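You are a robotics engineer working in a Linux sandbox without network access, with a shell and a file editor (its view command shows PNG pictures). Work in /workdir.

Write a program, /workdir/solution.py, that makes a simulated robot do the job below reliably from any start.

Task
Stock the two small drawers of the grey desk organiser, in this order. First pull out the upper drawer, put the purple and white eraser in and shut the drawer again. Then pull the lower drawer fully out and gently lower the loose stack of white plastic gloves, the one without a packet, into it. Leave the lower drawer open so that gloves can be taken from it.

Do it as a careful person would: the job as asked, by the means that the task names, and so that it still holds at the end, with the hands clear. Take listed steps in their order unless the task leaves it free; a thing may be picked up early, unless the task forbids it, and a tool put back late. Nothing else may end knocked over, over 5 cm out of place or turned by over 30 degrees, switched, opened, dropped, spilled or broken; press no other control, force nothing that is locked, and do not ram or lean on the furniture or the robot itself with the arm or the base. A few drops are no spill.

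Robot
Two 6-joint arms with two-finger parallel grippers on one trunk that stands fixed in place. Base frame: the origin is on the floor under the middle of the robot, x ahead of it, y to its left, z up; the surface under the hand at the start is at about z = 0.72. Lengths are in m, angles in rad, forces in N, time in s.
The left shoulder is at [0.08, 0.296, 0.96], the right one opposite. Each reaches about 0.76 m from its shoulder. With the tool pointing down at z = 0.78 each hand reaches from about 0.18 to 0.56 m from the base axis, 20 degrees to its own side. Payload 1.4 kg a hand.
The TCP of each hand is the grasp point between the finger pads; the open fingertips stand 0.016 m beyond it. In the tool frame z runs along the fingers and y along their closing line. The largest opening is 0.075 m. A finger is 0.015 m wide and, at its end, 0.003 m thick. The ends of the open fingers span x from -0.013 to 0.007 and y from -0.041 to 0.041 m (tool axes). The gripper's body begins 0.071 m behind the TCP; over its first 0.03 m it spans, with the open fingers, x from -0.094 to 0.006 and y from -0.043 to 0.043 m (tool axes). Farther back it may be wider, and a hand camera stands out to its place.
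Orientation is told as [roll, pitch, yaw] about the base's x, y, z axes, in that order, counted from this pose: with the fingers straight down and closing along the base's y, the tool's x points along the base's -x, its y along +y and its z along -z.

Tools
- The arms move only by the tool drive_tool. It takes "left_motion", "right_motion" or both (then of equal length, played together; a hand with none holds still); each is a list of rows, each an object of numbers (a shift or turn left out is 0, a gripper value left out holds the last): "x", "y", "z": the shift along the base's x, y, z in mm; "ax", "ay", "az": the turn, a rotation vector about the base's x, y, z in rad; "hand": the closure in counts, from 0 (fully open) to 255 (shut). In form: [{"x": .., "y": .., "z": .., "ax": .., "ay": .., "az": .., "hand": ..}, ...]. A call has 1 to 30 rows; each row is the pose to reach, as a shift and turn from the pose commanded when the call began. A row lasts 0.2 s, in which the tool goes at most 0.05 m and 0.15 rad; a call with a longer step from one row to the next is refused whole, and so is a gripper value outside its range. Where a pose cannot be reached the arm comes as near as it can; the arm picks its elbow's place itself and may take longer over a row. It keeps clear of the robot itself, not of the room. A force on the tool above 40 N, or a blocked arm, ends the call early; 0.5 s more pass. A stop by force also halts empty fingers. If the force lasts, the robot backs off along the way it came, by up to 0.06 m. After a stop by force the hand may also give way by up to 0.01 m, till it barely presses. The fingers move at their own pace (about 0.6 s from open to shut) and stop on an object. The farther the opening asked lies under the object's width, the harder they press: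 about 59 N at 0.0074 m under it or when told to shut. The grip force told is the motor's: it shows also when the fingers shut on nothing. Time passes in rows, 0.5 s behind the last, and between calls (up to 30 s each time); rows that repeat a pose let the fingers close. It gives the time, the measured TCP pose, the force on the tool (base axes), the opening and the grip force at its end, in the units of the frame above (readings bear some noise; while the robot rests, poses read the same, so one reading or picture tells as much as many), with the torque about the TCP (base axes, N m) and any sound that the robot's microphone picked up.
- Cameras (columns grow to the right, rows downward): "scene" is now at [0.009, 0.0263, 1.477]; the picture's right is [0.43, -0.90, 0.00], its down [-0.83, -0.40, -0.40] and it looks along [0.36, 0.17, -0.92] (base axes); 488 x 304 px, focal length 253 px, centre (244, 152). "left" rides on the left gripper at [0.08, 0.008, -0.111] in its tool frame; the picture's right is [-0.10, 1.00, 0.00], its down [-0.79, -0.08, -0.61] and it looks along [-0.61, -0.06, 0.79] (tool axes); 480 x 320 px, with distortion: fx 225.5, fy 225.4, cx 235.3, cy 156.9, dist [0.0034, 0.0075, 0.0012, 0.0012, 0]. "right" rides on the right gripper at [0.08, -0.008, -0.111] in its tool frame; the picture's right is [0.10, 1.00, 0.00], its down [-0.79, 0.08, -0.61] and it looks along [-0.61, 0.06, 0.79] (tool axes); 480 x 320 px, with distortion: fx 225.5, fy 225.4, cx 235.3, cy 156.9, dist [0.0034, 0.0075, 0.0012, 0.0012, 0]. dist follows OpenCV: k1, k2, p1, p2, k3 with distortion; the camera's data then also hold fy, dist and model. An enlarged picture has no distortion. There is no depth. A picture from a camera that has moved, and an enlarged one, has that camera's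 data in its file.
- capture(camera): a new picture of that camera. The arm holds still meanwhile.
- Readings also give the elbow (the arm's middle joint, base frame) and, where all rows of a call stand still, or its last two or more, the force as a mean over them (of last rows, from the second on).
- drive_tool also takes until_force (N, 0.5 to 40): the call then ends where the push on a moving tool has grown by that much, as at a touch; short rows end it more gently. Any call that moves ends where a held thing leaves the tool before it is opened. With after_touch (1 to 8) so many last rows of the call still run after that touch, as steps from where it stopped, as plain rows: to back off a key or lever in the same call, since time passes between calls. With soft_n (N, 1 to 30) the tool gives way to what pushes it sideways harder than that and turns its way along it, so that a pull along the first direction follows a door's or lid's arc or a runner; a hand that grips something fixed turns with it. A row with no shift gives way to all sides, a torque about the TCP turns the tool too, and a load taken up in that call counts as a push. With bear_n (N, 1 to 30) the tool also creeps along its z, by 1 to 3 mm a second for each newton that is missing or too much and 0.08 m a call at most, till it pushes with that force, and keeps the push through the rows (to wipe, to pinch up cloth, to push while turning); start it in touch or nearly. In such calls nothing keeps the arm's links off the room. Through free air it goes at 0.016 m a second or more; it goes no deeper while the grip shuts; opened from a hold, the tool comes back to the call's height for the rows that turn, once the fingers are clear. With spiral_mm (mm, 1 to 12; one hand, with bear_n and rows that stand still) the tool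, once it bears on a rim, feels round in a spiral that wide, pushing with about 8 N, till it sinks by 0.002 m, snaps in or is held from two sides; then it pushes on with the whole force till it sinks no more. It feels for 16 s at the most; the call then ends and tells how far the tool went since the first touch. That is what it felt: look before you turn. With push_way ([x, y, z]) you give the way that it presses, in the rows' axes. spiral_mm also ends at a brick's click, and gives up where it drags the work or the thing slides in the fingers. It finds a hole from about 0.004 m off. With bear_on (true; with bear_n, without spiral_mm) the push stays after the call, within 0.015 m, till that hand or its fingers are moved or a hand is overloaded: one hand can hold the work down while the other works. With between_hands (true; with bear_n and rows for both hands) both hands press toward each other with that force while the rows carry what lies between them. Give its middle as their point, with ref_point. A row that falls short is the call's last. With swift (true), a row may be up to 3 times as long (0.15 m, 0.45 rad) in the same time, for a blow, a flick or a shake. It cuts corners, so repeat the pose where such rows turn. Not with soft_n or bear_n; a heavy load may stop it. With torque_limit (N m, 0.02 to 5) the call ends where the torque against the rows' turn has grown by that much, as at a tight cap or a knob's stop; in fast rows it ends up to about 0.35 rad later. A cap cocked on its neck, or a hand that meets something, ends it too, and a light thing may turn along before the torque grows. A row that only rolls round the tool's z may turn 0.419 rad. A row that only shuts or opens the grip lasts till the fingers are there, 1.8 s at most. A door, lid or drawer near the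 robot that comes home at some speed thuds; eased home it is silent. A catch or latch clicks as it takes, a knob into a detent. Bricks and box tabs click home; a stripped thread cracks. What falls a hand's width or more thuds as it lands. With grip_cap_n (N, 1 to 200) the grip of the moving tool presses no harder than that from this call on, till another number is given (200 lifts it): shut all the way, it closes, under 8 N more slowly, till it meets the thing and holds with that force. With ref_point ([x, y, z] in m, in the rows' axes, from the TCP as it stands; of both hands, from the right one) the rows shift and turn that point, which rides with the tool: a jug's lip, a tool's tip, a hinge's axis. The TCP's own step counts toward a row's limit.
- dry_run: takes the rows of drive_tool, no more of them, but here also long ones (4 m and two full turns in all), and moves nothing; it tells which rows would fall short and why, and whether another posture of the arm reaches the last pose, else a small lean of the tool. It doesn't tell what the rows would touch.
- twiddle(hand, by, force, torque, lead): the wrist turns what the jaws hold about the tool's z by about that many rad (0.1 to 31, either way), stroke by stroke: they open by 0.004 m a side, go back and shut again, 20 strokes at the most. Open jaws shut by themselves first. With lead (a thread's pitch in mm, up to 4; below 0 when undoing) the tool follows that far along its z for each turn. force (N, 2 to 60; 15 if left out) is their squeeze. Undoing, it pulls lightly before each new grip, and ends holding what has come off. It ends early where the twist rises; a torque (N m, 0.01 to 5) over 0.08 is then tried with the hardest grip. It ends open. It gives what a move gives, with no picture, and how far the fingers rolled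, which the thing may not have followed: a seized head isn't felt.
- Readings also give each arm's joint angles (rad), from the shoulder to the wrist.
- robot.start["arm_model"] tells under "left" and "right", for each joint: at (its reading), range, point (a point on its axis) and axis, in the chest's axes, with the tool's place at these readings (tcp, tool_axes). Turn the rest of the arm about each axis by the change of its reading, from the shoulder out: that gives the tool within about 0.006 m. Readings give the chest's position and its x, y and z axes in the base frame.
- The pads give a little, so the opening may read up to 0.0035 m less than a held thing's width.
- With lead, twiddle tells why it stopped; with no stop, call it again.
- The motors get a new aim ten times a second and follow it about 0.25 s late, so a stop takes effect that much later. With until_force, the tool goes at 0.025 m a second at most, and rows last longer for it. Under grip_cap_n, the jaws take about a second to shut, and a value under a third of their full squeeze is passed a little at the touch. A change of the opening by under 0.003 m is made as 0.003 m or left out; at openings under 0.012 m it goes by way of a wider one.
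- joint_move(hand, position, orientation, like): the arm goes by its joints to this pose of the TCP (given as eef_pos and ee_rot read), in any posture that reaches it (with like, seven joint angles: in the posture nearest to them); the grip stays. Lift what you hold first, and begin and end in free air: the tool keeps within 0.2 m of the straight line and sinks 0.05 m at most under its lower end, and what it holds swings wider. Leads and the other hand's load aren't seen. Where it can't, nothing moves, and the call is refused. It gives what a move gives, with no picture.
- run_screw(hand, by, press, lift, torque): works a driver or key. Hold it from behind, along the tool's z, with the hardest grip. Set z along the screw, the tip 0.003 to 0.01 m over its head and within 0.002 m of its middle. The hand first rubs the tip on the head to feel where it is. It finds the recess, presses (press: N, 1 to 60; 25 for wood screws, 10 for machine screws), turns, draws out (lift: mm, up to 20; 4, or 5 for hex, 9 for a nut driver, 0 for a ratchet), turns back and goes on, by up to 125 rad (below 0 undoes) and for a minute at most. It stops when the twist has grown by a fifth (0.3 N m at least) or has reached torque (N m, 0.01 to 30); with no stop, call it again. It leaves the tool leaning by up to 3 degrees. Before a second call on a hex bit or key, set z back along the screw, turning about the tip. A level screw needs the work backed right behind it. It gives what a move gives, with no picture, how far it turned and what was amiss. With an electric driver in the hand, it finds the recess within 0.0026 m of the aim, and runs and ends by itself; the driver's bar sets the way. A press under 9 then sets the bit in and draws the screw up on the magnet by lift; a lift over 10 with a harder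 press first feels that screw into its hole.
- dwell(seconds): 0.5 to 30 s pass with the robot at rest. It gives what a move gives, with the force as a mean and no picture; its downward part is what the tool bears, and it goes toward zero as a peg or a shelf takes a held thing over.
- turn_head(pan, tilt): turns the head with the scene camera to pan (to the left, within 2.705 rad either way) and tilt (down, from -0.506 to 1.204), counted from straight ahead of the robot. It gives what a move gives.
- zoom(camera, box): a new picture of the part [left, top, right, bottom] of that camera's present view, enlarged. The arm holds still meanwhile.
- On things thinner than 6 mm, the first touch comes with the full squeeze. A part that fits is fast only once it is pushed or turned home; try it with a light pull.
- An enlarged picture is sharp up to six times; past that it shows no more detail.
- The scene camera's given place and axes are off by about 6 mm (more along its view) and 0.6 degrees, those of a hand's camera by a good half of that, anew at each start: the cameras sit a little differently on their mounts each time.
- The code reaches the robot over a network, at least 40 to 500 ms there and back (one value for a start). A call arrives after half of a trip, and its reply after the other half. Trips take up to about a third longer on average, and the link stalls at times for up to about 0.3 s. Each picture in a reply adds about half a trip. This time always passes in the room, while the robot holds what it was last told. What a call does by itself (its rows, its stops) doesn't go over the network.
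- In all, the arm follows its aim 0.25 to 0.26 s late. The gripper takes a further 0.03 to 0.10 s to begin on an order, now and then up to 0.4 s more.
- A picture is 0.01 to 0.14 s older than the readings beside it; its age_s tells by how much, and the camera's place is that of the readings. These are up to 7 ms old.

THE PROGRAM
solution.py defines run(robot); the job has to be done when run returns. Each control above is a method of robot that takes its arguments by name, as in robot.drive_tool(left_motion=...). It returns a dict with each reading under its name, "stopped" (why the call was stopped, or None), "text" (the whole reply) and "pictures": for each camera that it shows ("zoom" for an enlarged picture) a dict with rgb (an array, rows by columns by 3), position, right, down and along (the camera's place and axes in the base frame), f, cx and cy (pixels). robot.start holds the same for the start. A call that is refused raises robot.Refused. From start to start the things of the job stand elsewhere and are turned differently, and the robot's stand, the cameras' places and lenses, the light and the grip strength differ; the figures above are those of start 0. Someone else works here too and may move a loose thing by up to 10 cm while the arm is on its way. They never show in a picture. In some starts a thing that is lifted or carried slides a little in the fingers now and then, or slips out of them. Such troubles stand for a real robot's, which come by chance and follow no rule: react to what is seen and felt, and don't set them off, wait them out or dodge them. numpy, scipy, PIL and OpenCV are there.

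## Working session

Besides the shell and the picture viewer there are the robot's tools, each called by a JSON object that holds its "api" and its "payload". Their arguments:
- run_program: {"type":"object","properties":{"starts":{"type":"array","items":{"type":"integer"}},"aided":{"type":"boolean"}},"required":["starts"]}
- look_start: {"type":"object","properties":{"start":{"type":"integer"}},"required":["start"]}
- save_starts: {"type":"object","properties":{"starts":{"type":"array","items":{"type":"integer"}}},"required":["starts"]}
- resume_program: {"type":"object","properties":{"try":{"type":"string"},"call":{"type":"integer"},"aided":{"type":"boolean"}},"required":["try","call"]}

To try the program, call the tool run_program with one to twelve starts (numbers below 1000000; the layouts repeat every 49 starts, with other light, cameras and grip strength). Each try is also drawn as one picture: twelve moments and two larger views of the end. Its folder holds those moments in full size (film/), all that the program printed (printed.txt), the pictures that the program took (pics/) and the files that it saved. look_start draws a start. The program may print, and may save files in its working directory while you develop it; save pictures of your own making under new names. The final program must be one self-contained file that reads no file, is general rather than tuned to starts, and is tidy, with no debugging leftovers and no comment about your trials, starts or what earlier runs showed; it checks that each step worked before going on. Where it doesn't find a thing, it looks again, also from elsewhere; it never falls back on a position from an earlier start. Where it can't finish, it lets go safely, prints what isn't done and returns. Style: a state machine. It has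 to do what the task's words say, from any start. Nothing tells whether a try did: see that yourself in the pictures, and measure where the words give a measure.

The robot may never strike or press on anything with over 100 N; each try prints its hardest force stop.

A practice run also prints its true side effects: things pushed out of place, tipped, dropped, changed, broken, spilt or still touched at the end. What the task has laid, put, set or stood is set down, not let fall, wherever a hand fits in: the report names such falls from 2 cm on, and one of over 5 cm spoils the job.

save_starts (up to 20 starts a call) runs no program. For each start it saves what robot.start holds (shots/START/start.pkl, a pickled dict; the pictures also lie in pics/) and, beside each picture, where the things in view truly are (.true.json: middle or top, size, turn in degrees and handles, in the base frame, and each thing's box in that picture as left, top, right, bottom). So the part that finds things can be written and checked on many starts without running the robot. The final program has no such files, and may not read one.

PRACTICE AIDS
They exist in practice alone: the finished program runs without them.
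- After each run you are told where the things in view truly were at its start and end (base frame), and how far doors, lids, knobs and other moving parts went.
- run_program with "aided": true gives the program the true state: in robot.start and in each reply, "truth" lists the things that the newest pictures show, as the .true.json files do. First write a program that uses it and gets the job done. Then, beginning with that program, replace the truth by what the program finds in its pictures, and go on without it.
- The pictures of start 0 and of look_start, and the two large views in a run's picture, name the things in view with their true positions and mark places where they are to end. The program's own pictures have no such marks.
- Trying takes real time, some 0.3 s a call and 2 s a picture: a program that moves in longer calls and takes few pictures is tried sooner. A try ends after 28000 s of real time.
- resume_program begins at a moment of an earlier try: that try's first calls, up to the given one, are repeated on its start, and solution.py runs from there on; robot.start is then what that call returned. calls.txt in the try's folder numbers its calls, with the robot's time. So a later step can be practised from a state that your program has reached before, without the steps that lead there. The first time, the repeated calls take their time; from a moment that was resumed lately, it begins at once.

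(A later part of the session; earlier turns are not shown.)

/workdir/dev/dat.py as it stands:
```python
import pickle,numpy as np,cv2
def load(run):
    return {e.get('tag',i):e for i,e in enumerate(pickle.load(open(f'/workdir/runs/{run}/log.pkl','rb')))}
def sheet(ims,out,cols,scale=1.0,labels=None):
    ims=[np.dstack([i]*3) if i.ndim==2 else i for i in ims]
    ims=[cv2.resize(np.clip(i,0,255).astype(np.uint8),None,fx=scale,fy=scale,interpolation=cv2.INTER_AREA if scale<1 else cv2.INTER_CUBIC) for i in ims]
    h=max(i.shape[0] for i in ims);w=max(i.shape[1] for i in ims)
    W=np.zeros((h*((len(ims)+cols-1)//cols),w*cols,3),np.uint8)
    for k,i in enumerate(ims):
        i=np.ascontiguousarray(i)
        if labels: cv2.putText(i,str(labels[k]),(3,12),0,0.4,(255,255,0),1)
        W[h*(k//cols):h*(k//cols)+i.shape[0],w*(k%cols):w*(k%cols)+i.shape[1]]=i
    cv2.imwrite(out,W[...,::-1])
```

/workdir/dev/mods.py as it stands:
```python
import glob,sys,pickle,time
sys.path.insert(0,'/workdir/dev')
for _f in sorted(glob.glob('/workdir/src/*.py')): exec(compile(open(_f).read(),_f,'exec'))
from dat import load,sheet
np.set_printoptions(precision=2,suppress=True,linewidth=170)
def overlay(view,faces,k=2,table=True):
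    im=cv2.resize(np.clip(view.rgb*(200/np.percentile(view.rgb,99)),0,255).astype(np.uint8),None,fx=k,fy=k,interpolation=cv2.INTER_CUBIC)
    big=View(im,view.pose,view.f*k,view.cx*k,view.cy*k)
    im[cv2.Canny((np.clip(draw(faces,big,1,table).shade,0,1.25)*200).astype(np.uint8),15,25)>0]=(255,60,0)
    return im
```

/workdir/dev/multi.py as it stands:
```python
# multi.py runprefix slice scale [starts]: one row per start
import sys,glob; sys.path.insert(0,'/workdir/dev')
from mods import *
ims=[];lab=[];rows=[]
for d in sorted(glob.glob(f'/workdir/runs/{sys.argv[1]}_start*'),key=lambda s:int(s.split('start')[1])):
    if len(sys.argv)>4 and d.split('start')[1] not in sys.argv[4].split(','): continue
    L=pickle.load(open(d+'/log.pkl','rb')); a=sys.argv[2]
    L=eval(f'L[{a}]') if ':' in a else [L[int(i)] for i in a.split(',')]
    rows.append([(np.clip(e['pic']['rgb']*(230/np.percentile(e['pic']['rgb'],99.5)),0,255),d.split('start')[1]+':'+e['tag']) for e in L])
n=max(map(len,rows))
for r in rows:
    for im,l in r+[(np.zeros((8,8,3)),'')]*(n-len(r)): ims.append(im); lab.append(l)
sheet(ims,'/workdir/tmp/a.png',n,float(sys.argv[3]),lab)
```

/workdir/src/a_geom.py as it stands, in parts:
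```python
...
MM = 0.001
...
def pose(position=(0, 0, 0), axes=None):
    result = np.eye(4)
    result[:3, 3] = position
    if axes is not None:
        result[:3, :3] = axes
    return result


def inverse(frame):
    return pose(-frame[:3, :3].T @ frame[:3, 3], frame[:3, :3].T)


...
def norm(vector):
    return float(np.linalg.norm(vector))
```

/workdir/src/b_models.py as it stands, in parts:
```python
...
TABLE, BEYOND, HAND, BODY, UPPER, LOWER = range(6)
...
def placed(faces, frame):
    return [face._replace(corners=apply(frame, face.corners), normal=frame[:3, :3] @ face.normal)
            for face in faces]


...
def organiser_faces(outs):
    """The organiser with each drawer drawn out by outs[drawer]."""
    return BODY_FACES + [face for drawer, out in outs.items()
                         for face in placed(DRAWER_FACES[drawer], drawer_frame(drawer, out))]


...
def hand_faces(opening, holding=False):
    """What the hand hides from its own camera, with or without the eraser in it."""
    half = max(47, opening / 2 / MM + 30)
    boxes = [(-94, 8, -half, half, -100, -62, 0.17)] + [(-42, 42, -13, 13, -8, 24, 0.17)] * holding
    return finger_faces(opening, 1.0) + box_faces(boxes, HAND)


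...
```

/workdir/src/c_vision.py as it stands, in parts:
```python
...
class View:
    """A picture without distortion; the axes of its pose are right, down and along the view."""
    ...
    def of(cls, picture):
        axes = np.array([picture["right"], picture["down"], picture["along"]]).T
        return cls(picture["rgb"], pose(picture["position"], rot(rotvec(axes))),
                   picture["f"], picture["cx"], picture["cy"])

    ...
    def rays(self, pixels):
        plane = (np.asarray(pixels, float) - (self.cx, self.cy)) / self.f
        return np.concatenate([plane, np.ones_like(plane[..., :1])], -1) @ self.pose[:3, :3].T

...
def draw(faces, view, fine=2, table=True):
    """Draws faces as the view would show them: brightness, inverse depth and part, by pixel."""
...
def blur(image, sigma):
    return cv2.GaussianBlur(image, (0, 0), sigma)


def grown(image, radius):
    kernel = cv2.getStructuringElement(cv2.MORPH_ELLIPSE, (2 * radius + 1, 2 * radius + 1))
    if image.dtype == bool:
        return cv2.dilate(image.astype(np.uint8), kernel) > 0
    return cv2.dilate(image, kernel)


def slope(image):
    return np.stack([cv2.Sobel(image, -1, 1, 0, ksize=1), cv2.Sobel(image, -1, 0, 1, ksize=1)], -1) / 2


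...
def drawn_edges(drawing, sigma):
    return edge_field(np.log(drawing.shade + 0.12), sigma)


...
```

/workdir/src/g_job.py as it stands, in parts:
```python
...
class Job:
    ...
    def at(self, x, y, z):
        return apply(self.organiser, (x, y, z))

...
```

```bash
cd /workdir; wc -l runs/016_start0/trace.txt; cut -c1-170 runs/016_start0/trace.txt | sed -n '1,200p' | awk 'NR>55 && NR<125'
```

```text
73 runs/016_start0/trace.txt
98 fit 0.68 corr [-2.  1.  1.] 0.7° tip [-51.2  -1.6  52.7] outs [-0.2  1. ] 0.0001 -0.0 1.2s
100 fit 0.67 corr [-1. -1.  0.] 0.1° tip [-27.1  -1.7  52.6] outs [-0.2  1. ] 0.0001 -0.0 1.4s
103 grip [-7.8  0.5 47.2] -> [-2.7 -0.3 51.6] w 0.0 tilt 52
!! Trouble('the fingers missed the lip')
== recover call 103 t 272.6
105 release [-2.8 -0.2 51.5] -> [-4.7  0.4 49.5] w 14.9 tilt 51
== survey call 106 t 277.9
111 gloves ([-159.0, -216.0, 4.0], 8, 'a 178 cut 0.00')
== open_lower call 111 t 290.6
114 fit 0.67 corr [-5. -0. -0.] 1.2° tip [-54.   -1.6  52.4] outs [-0.2  1. ] -0.0 -0.0 1.3s
116 fit 0.68 corr [-1. -2.  0.] 0.2° tip [-25.6  -2.8  53.1] outs [-0.2  1. ] -0.0 -0.0 1.3s
119 grip [-8.   0.4 47. ] -> [-4.1  0.3 49.4] w 3.1 tilt 52
120 fit 0.69 corr [-2. -0.  0.] 0.4° tip [-5.1 -0.4 50.3] outs [-0.2  1. ] 0.0001 -0.0 0.6s
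  call 121 drive_tool stopped in row 3 (left hand): the held thing left the tool; the commanded pose is now the measured one {}
!! Trouble('the hand was stopped: stopped in row 3 (left hand): the held thing left the tool; the commanded pose is now the measured one')
== recover call 121 t 322.1
123 release [-27.    1.9  40.7] -> [-27.2   1.7  40.4] w 14.9 tilt 51
127 fit 0.66 corr [-0. -6.  2.] 1.3° tip [-188.3   -6.6  175.3] outs [-0.2  0.9] 0.0003 -0.0 1.3s
```

```bash
cd /workdir; for s in 0 11 28 8 17 26; do echo "--- $s"; grep -E "^(==|!!)| grip | release " runs/016_start$s/trace.txt | cut -c1-100 | grep -A3 -E "open_(lower|upper)" | grep -E "open_|grip|!!" ; done; grep -n "" runs/016_start0/trace.txt | sed -n '36,50p' | cut -c1-140
```

```text
--- 0
== open_upper call 9 t 18.9
16 grip [-7.4  1.9 95.9] -> [ -3.3   0.9 100. ] w 3.1 tilt 59
== open_lower call 59 t 145.7
67 grip [-8.5  0.4 47.4] -> [-3.5  0.3 50.8] w 0.0 tilt 48
!! Trouble('the fingers missed the lip')
== open_lower call 75 t 183.1
83 grip [-7.5  0.3 47.1] -> [-3.5 -0.  49.6] w 3.4 tilt 52
!! Trouble('the hand was stopped: stopped in row 3 (left hand): the held thing left the tool; the co
== open_lower call 95 t 239.6
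103 grip [-7.8  0.5 47.2] -> [-2.7 -0.3 51.6] w 0.0 tilt 52
!! Trouble('the fingers missed the lip')
== open_lower call 111 t 290.6
119 grip [-8.   0.4 47. ] -> [-4.1  0.3 49.4] w 3.1 tilt 52
!! Trouble('the hand was stopped: stopped in row 3 (left hand): the held thing left the tool; the co
--- 11
== open_upper call 9 t 16.9
16 grip [-5.9  1.  97.5] -> [ -3.    0.9 100.7] w 3.3 tilt 64
== open_lower call 57 t 121.0
65 grip [-5.5 -0.2 45.8] -> [-2.3 -0.6 49.4] w 4.4 tilt 63
--- 28
== open_upper call 29 t 63.3
37 grip [-5.2 -0.8 99. ] -> [ -3.   -0.7 100.5] w 2.9 tilt 63
== open_lower call 74 t 173.5
82 grip [-4.4  0.1 46.8] -> [-1.8 -0.1 49.6] w 3.6 tilt 64
--- 8
== open_upper call 9 t 15.6
16 grip [-5.9  0.8 97.8] -> [ -2.6  -0.  100.8] w 3.0 tilt 60
== open_lower call 69 t 138.6
77 grip [-8.8  1.2 48.5] -> [-4.   0.7 52.3] w 0.0 tilt 48
!! Trouble('the fingers missed the lip')
== open_lower call 85 t 168.2
93 grip [-8.3  1.1 46.9] -> [-3.3 -0.2 52. ] w 0.0 tilt 48
!! Trouble('the fingers missed the lip')
== open_lower call 101 t 204.1
109 grip [-6.9  0.8 47.3] -> [-3.9 -0.2 50. ] w 4.0 tilt 52
--- 17
== open_upper call 9 t 15.3
16 grip [-5.5  0.8 98. ] -> [ -2.8   0.5 100.9] w 3.5 tilt 60
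== open_upper call 46 t 104.3
54 grip [-6.9  0.4 96.5] -> [ -3.3  -0.2 101.2] w 3.2 tilt 60
== open_upper call 102 t 234.8
110 grip [-6.5  0.8 97.6] -> [ -2.7   0.1 100.7] w 3.2 tilt 60
== open_lower call 146 t 339.4
154 grip [-8.3  0.3 48. ] -> [-2.6 -0.4 52.7] w 0.0 tilt 48
!! Trouble('the fingers missed the lip')
--- 26
== open_upper call 30 t 55.6
38 grip [-6.1  2.1 96.4] -> [ -2.4   1.1 100.1] w 3.1 tilt 59
== open_lower call 74 t 152.6
82 grip [-7.4  1.5 46.9] -> [-2.2  0.6 51.5] w 0.0 tilt 48
!! Trouble('the fingers missed the lip')
== open_lower call 90 t 182.6
98 grip [-7.8 -0.1 47.1] -> [-3.4 -0.3 51.4] w 0.0 tilt 48
!! Trouble('the fingers missed the lip')
== open_lower call 106 t 218.0
114 grip [-7.9  0.4 47.3] -> [-3.4  0.3 51.3] w 0.0 tilt 48
!! Trouble('the fingers missed the lip')
36:64 fit 0.71 corr [-0. -2. -0.] 0.1° tip [-25.9  -2.4  52.4] outs [-0.2  0. ] -0.0 0.0 0.6s
37:67 grip [-8.5  0.4 47.4] -> [-3.5  0.3 50.8] w 0.0 tilt 48
38:!! Trouble('the fingers missed the lip')
39:== recover call 67 t 165.1
40:69 release [-3.5  0.3 50.8] -> [-5.8  1.1 48.5] w 14.9 tilt 47
41:== survey call 70 t 170.3
42:75 gloves ([-156.0, -210.0, 4.0], 6, 'a 178 cut 0.00')
43:== open_lower call 75 t 183.1
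44:78 fit 0.70 corr [-4.  0. -0.] 0.9° tip [-53.2  -2.5  52.8] outs [-0.2  0. ] -0.0 0.0 0.6s
45:80 fit 0.70 corr [-0. -2.  0.] 0.2° tip [-24.4  -4.   53.2] outs [-0.2  0. ] -0.0 0.0 0.7s
46:83 grip [-7.5  0.3 47.1] -> [-3.5 -0.  49.6] w 3.4 tilt 52
47:84 fit 0.73 corr [-2.  0. -0.] 0.4° tip [-4.6 -0.1 50.2] outs [-0.2  0. ] 0.0 -0.0 0.6s
48:  call 85 drive_tool stopped in row 3 (left hand): the held thing left the tool; the commanded pose is now the measured one {}
49:!! Trouble('the hand was stopped: stopped in row 3 (left hand): the held thing left the tool; the commanded pose is now the measured one'
50:== recover call 85 t 214.7
```

```bash
cd /workdir; cut -c1-150 runs/016_start17/trace.txt | head -90
```

```text
== prepare call 0 t 0.0
== survey call 1 t 2.7
5 gloves ([-157.0, -202.0, 4.0], 3, 'a 181 cut 0.00')
5 erasers [([-290, 275, 0], -143, 22, 'mis 1.5')]
6 erasers [([-290, 277, 0], -142, 22, 'mis 2.1')]
9 fit 0.64 corr [ 0. -2.  2.] 0.7° tip [-150.7   -0.4  214.6] outs [0. 0.] 0.0 0.0 1.3s
== open_upper call 9 t 15.3
11 fit 0.73 corr [-0. -1.  0.] 0.7° tip [-50.4  -0.7 101.9] outs [0. 0.] 0.0 0.0 0.6s
13 fit 0.71 corr [-0. -0.  0.] 0.1° tip [-23.5   0.3 104.2] outs [0. 0.] 0.0 0.0 0.6s
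16 grip [-5.5  0.8 98. ] -> [ -2.8   0.5 100.9] w 3.5 tilt 60
17 fit 0.74 corr [-3. -1. -0.] 0.5° tip [ -4.3   0.6 100.7] outs [0. 0.] 0.0 0.0001 0.6s
19 fit 0.69 corr [ 2.  0. -0.] 0.7° tip [-80.1  -0.1 100.8] outs [75.3  0. ] 0.0758 0.0001 0.5s
21 fit 0.67 corr [-0. -2.  1.] 0.2° tip [-145.9   -0.3  101. ] outs [140.8   0. ] 0.1408 0.0001 1.3s
22 release [-145.9   -0.2  101. ] -> [-146.5   -0.9  101. ] w 15.4 tilt 60
24 fit 0.67 corr [ 0. -0. -0.] 0.1° tip [-177.2    2.6  103.2] outs [140.7   0. ] 0.1409 0.0001 1.2s
== fetch_eraser call 24 t 46.4
27 erasers [([-305, 266, 0], -139, 22, 'mis 0.8')]
== shut_upper call 28 t 59.6
31 fit 0.64 corr [ 0. -0.  0.] 0.2° tip [-191.4    5.3   81.1] outs [140.8   0. ] 0.1409 0.0001 1.3s
33 fit 0.61 corr [-0. -1.  0.] 0.4° tip [-167.2   -2.2   81.5] outs [140.5   0. ] 0.1409 0.0001 1.3s
37 fit 0.73 corr [-0. -0. -1.] 0.4° tip [-23.    1.4  78. ] outs [18.5  0. ] 0.0189 0.0001 0.5s
  call 38 drive_tool None {'heard': 'thud'}
40 fit 0.73 corr [-1.  2. -1.] 0.5° tip [-29.8   3.5  80.3] outs [-0.  0.] -0.0 0.0 0.6s
== survey call 40 t 90.4
45 gloves ([-156.0, -208.0, 4.0], 5, 'a 181 cut 0.00')
45 erasers [([-299, 267, 0], -143, 22, 'mis 1.5')]
46 erasers [([-299, 269, 0], -141, 22, 'mis 2.1')]
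== open_upper call 46 t 104.3
49 fit 0.73 corr [-0.  0.  1.] 0.1° tip [-48.8   0.3 101.6] outs [-0.  0.] -0.0 0.0 0.6s
51 fit 0.73 corr [-1. -2.  0.] 0.2° tip [-25.5  -3.1 103.4] outs [-0.  0.] -0.0 0.0 0.6s
54 grip [-6.9  0.4 96.5] -> [ -3.3  -0.2 101.2] w 3.2 tilt 60
55 fit 0.74 corr [-3. -1. -0.] 0.5° tip [ -4.9   0.1 100.9] outs [-0.  0.] -0.0 0.0 0.5s
57 fit 0.68 corr [1. 0. 0.] 0.6° tip [-81.5  -0.6 100.9] outs [76.1  0. ] 0.0766 0.0 0.5s
59 fit 0.65 corr [-1. -0.  1.] 0.1° tip [-147.    -0.7  101.1] outs [141.2   0. ] 0.141 0.0 1.2s
60 release [-147.    -0.7  101.1] -> [-148.6   -2.   100.9] w 15.0 tilt 60
62 fit 0.66 corr [ 0. -1. -0.] 0.1° tip [-176.9    0.1  104.8] outs [141.2   0. ] 0.1411 0.0 1.1s
== fetch_eraser call 62 t 139.8
65 erasers [([-313, 262, 0], -138, 22, 'mis 0.9')]
== shut_upper call 66 t 152.9
69 fit 0.63 corr [ 0. -0. -0.] 0.2° tip [-193.     1.9   78.5] outs [141.3   0. ] 0.1411 0.0 1.2s
71 fit 0.61 corr [-1. -1. -0.] 0.2° tip [-167.1   -1.1   81.3] outs [141.2   0. ] 0.1411 0.0 1.3s
75 fit 0.73 corr [-0.  1. -1.] 0.3° tip [-22.6   3.   79.6] outs [18.5  0. ] 0.0188 0.0 0.6s
  call 76 drive_tool None {'heard': 'thud'}
78 fit 0.74 corr [-2.  1. -0.] 0.7° tip [-29.3   3.2  81.1] outs [0.1 0. ] -0.0 0.0 0.6s
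== survey call 78 t 183.3
83 gloves ([-157.0, -214.0, 4.0], 6, 'a 182 cut 0.00')
83 erasers [([-310, 257, 0], -141, 22, 'mis 1.4')]
84 erasers [([-310, 259, 0], -139, 22, 'mis 2.1')]
== fetch_eraser call 84 t 197.1
86 erasers [([-318, 257, 0], -138, 22, 'mis 0.5')]
88 erasers [([-319, 257, 0], -137, 22, 'mis 0.5')]
90 touch_down [-321.4  255.4    5.2] -> [-320.8  256.     4.5] w 43.2 tilt 12
91 grip [-320.8  256.     4.5] -> [-323.3  259.     3.9] w 21.4 tilt 12
== move_eraser call 92 t 214.9
95 touch_down [-201.   169.7   10.3] -> [-201.8  169.7    6.4] w 21.4 tilt 12
96 release [-201.8  169.7    6.4] -> [-202.4  170.2    7.5] w 33.3 tilt 12
== survey call 97 t 229.7
101 gloves ([-157.0, -214.0, 4.0], 6, 'a 181 cut 0.00')
101 erasers [([-192, 171, 0], -179, 22, 'mis 1.0')]
102 erasers [([-191, 172, 0], 179, 22, 'mis 2.1')]
== open_upper call 102 t 234.8
105 fit 0.74 corr [-0. -0.  0.] 0.1° tip [-49.7   0.6 101.8] outs [0.1 0. ] -0.0 0.0 0.6s
107 fit 0.73 corr [-1. -2.  0.] 0.3° tip [-26.2  -3.1 103.8] outs [0.1 0. ] -0.0 0.0 0.6s
110 grip [-6.5  0.8 97.6] -> [ -2.7   0.1 100.7] w 3.2 tilt 60
111 fit 0.74 corr [-3. -1. -0.] 0.6° tip [ -4.4   0.9 100.7] outs [0.1 0. ] -0.0 0.0 0.7s
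113 fit 0.69 corr [ 2. -1.  0.] 0.7° tip [-81.    0.2 100.8] outs [76.1  0. ] 0.0767 0.0 0.5s
115 fit 0.67 corr [-1. -1.  0.] 0.1° tip [-146.4   -0.   100.9] outs [141.2   0. ] 0.1412 0.0 1.3s
116 release [-146.4    0.   100.9] -> [-147.6   -1.1  100.5] w 15.4 tilt 60
118 fit 0.67 corr [ 0. -1. -0.] 0.1° tip [-177.6    0.6  102.5] outs [141.1   0. ] 0.1413 0.0 1.2s
== fetch_eraser call 118 t 271.3
120 erasers [([-194, 163, 0], -179, 22, 'mis 2.2')]
122 erasers [([-204, 163, 0], -179, 22, 'mis 0.3')]
124 touch_down [-205.3  162.7    9.2] -> [-204.9  163.1    3.5] w 43.2 tilt 22
125 grip [-204.9  163.1    3.5] -> [-203.4  166.1    3.6] w 21.4 tilt 22
== stow_eraser call 126 t 291.9
128 fit 0.60 corr [ 2. -2. -2.] 0.6° tip [-73.4  -2.6 136.5] outs [141.1   0. ] 0.1413 0.0 1.2s
131 release [-75.1  -0.4  65.9] -> [-76.3   0.4  62.8] w 33.9 tilt 22
133 erasers [([-71, 0, 59], 179, 22, 'mis 0.4')]
== shut_upper call 133 t 307.5
137 fit 0.63 corr [-1.  2.  1.] 0.3° tip [-191.4    2.4   83.1] outs [141.1   0. ] 0.1409 0.0 1.4s
139 fit 0.63 corr [ 0. -1. -0.] 0.3° tip [-166.1   -1.3   83.1] outs [140.3   0. ] 0.1409 0.0 1.3s
143 fit 0.73 corr [-1.  1.  0.] 0.3° tip [-24.5   3.5  79. ] outs [20.3  0. ] 0.0208 0.0 0.6s
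146 fit 0.75 corr [-3.  1. -1.] 0.8° tip [-30.6   3.3  80.2] outs [0.1 0. ] -0.0 0.0 0.7s
== open_lower call 146 t 339.4
149 fit 0.72 corr [0. 0. 1.] 0.1° tip [-48.4  -1.8  53.2] outs [0.1 0. ] -0.0 0.0 0.6s
151 fit 0.71 corr [-1. -2. -0.] 0.2° tip [-25.4  -3.2  53.3] outs [0.1 0. ] -0.0 0.0 0.6s
154 grip [-8.3  0.3 48. ] -> [-2.6 -0.4 52.7] w 0.0 tilt 48
!! Trouble('the fingers missed the lip')
== recover call 154 t 355.6
156 release [-2.6 -0.3 52.6] -> [-3.7  0.1 51.6] w 15.0 tilt 48
```

```bash
cd /workdir; python3 dev/multi.py 016 -4: 0.8 8,11,28 && echo ok; tail -12 runs/016_start8/trace.txt | cut -c1-140
```

```text
ok
114 fit 0.64 corr [ 6.  0. -1.] 0.7° tip [-148.8    0.1   50.1] outs [ -0.3 143.5] 0.0001 0.145 1.3s
115 release [-148.9    0.1   50.2] -> [-150.    -0.3   50.1] w 15.0 tilt 53
117 fit 0.68 corr [ 0. -1. -1.] 0.1° tip [-178.7   -0.1   53.3] outs [ -0.3 143.7] 0.0001 0.145 1.3s
120 fit 0.62 corr [-0. -4.  2.] 0.6° tip [-190.2   -4.6  173.1] outs [ -0.3 143.3] 0.0001 0.145 1.2s
== fetch_gloves call 120 t 248.5
122 gloves ([-155.0, -220.0, 4.0], 8, 'a 183 cut 0.01')
125 touch_down [-153.7 -221.7   28.5] -> [-148.8 -226.2   11.9] w 75.0 tilt 22
127 grip [-150.9 -225.9    7.9] -> [-146.7 -231.9    9.1] w 10.1 tilt 23
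== stow_gloves call 128 t 265.7
132 release [-63.9  -1.6  24.4] -> [-63.9  -1.5  24.4] w 29.8 tilt 22
== check_gloves call 133 t 284.1
135 fit 0.61 corr [ 0.  1. -1.] 0.3° tip [-189.     1.9  172.1] outs [ -0.3 143.3] 0.0001 0.145 3.9s
```

View /workdir/tmp/a.png

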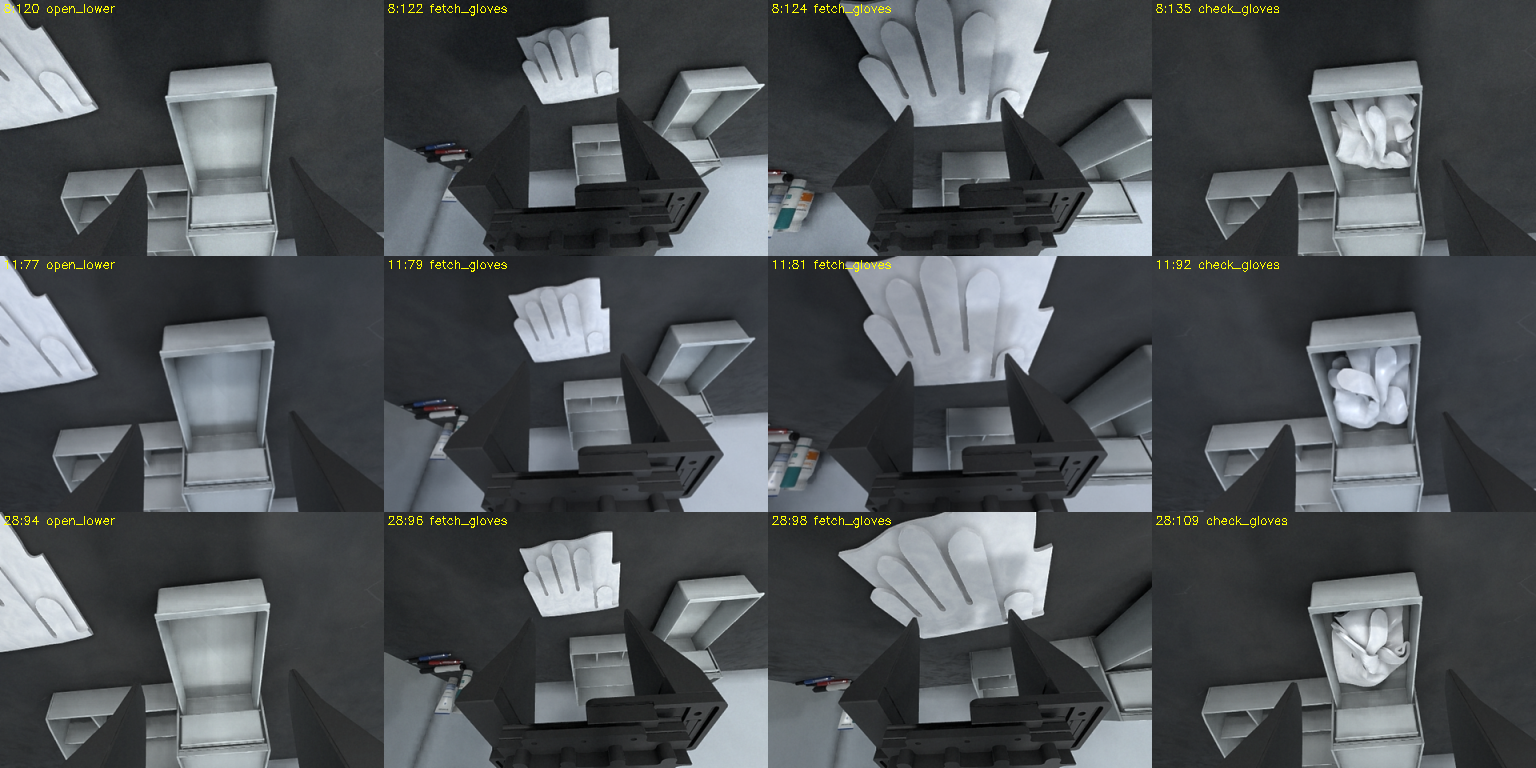

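```bash
cd /workdir; cat dev/ed.py dev/mods.py; cat > dev/g1.py <<'EOF'
import sys,glob; sys.path.insert(0,'/workdir/dev')
from mods import *
def stray(view,outs,hand):
    d=draw(organiser_faces(outs)+placed(hand,view.pose),view)
    rows,cols=np.indices(d.part.shape); px=np.stack([cols,rows],-1)+0.5
    P=view.pose[:3,3]+view.rays(px)/np.maximum(d.nearness,1e-3)[...,None]
    plain=~grown((drawn_edges(d,1.2)**2).sum(2)>0.1,2)
    grey=view.rgb.astype(np.float32).mean(2)
    g=np.linalg.norm(slope(blur(np.log(grey+0.15*np.percentile(grey,90)+3),1.5)),axis=2)
    ins=(d.part==LOWER)&plain&(P[...,0]>-outs[LOWER]+1*MM)&(np.abs(P[...,1])<47*MM)&(P[...,0]<-10*MM)
    fr=(d.part==LOWER)&plain&(P[...,0]<-outs[LOWER])
    return ins.sum(),[round(float(np.mean(g[ins]>t)),3) for t in (0.01,0.02,0.04)],fr.sum(),[round(float(np.mean(g[fr]>t)),3) for t in (0.01,0.02,0.04)]
for d in sorted(glob.glob('/workdir/runs/01[3-9]_start*')):
    try: L=pickle.load(open(d+'/log.pkl','rb'))
    except: continue
    for e in L:
        if 'fit' in e and e['fit']['outs'][LOWER]>0.12 and e['fit']['camera'][2,3]>0.2 and 'eye' in e and 'stow' not in e['tag']:
            v=View.of(e['pic']).at(e['fit']['camera'])
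            print(d[-12:],e['tag'],stray(v,e['fit']['outs'],placed(hand_faces(0.075),inverse(e['eye']))))
EOF
python3 dev/g1.py
```

```text
def sub(path,old,new):
    path='/workdir/'+path; s=open(path).read(); assert s.count(old)==1,(path,old[:60],s.count(old)); open(path,'w').write(s.replace(old,new))
def cut(path,a,b,new):
    path='/workdir/'+path; s=open(path).read(); i=s.index(a); j=s.index(b,i) if b else len(s); open(path,'w').write(s[:i]+new+s[j:])
import glob,sys,pickle,time
sys.path.insert(0,'/workdir/dev')
for _f in sorted(glob.glob('/workdir/src/*.py')): exec(compile(open(_f).read(),_f,'exec'))
from dat import load,sheet
np.set_printoptions(precision=2,suppress=True,linewidth=170)
def overlay(view,faces,k=2,table=True):
    im=cv2.resize(np.clip(view.rgb*(200/np.percentile(view.rgb,99)),0,255).astype(np.uint8),None,fx=k,fy=k,interpolation=cv2.INTER_CUBIC)
    big=View(im,view.pose,view.f*k,view.cx*k,view.cy*k)
    im[cv2.Canny((np.clip(draw(faces,big,1,table).shade,0,1.25)*200).astype(np.uint8),15,25)>0]=(255,60,0)
    return im
s/013_start0 23 (np.int64(2931), [0.558, 0.131, 0.007], np.int64(819), [0.993, 0.886, 0.042])
s/013_start0 33 (np.int64(4187), [0.334, 0.123, 0.043], np.int64(0), [nan, nan, nan])
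s/013_start1 23 (np.int64(3353), [0.616, 0.196, 0.017], np.int64(1140), [0.976, 0.725, 0.013])
s/013_start1 25 (np.int64(3735), [0.424, 0.187, 0.001], np.int64(1037), [0.91, 0.602, 0.009])
s/013_start1 33 (np.int64(3909), [0.513, 0.252, 0.118], np.int64(0), [nan, nan, nan])
/013_start14 23 (np.int64(2847), [0.604, 0.133, 0.002], np.int64(912), [0.993, 0.838, 0.064])
/013_start14 25 (np.int64(3958), [0.481, 0.163, 0.002], np.int64(1261), [0.891, 0.668, 0.026])
/013_start14 35 (np.int64(4088), [0.447, 0.148, 0.045], np.int64(0), [nan, nan, nan])
/013_start15 23 (np.int64(3566), [0.547, 0.188, 0.012], np.int64(1073), [0.971, 0.698, 0.0])
/013_start15 35 (np.int64(4321), [0.515, 0.331, 0.152], np.int64(0), [nan, nan, nan])
s/013_start2 23 (np.int64(3155), [0.525, 0.153, 0.035], np.int64(855), [0.982, 0.702, 0.0])
s/013_start2 35 (np.int64(4135), [0.549, 0.318, 0.145], np.int64(0), [nan, nan, nan])
/013_start28 23 (np.int64(2897), [0.532, 0.107, 0.001], np.int64(849), [0.984, 0.718, 0.074])
s/013_start3 23 (np.int64(2916), [0.564, 0.162, 0.007], np.int64(925), [0.983, 0.584, 0.0])
s/013_start3 35 (np.int64(4250), [0.356, 0.121, 0.028], np.int64(0), [nan, nan, nan])
/013_start33 23 (np.int64(3049), [0.564, 0.191, 0.011], np.int64(938), [0.982, 0.678, 0.0])
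/013_start33 25 (np.int64(3643), [0.466, 0.215, 0.016], np.int64(1074), [0.859, 0.358, 0.0])
/013_start33 33 (np.int64(3592), [0.333, 0.175, 0.069], np.int64(0), [nan, nan, nan])
/014_start28 98 fetch_gloves (np.int64(4911), [0.263, 0.023, 0.009], np.int64(0), [nan, nan, nan])
/014_start28 107 fetch_gloves (np.int64(2893), [0.254, 0.014, 0.0], np.int64(0), [nan, nan, nan])
/014_start28 116 fetch_gloves (np.int64(3186), [0.277, 0.019, 0.0], np.int64(0), [nan, nan, nan])
/014_start28 125 fetch_gloves (np.int64(3234), [0.273, 0.018, 0.0], np.int64(0), [nan, nan, nan])
/014_start28 134 fetch_gloves (np.int64(2450), [0.276, 0.021, 0.0], np.int64(0), [nan, nan, nan])
/014_start28 143 fetch_gloves (np.int64(3231), [0.287, 0.015, 0.0], np.int64(0), [nan, nan, nan])
/014_start28 152 fetch_gloves (np.int64(2555), [0.286, 0.013, 0.0], np.int64(0), [nan, nan, nan])
/014_start28 161 fetch_gloves (np.int64(4374), [0.288, 0.019, 0.0], np.int64(0), [nan, nan, nan])
/014_start28 182 fetch_gloves (np.int64(794), [0.372, 0.102, 0.0], np.int64(0), [nan, nan, nan])
/014_start28 202 fetch_gloves (np.int64(2300), [0.64, 0.381, 0.157], np.int64(0), [nan, nan, nan])
/014_start28 211 fetch_gloves (np.int64(54), [1.0, 0.926, 0.0], np.int64(0), [nan, nan, nan])
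/016_start11 77 open_lower (np.int64(6936), [0.313, 0.084, 0.005], np.int64(2403), [0.869, 0.159, 0.0])
/016_start11 92 check_gloves (np.int64(6997), [0.772, 0.542, 0.255], np.int64(2406), [0.828, 0.16, 0.0])
/016_start28 94 open_lower (np.int64(6954), [0.251, 0.071, 0.004], np.int64(2395), [0.823, 0.128, 0.0])
/016_start28 109 check_gloves (np.int64(6987), [0.818, 0.633, 0.35], np.int64(2344), [0.85, 0.196, 0.0])
s/016_start8 120 open_lower (np.int64(6678), [0.277, 0.059, 0.004], np.int64(2185), [0.88, 0.285, 0.0])
s/016_start8 135 check_gloves (np.int64(7014), [0.796, 0.554, 0.282], np.int64(2390), [0.836, 0.255, 0.0])
numpy/_core/fromnumeric.py:3860: RuntimeWarning: Mean of empty slice.
  return _methods._mean(a, axis=axis, dtype=dtype,
numpy/_core/_methods.py:144: RuntimeWarning: invalid value encountered in scalar divide
  ret = ret.dtype.type(ret / rcount)
```

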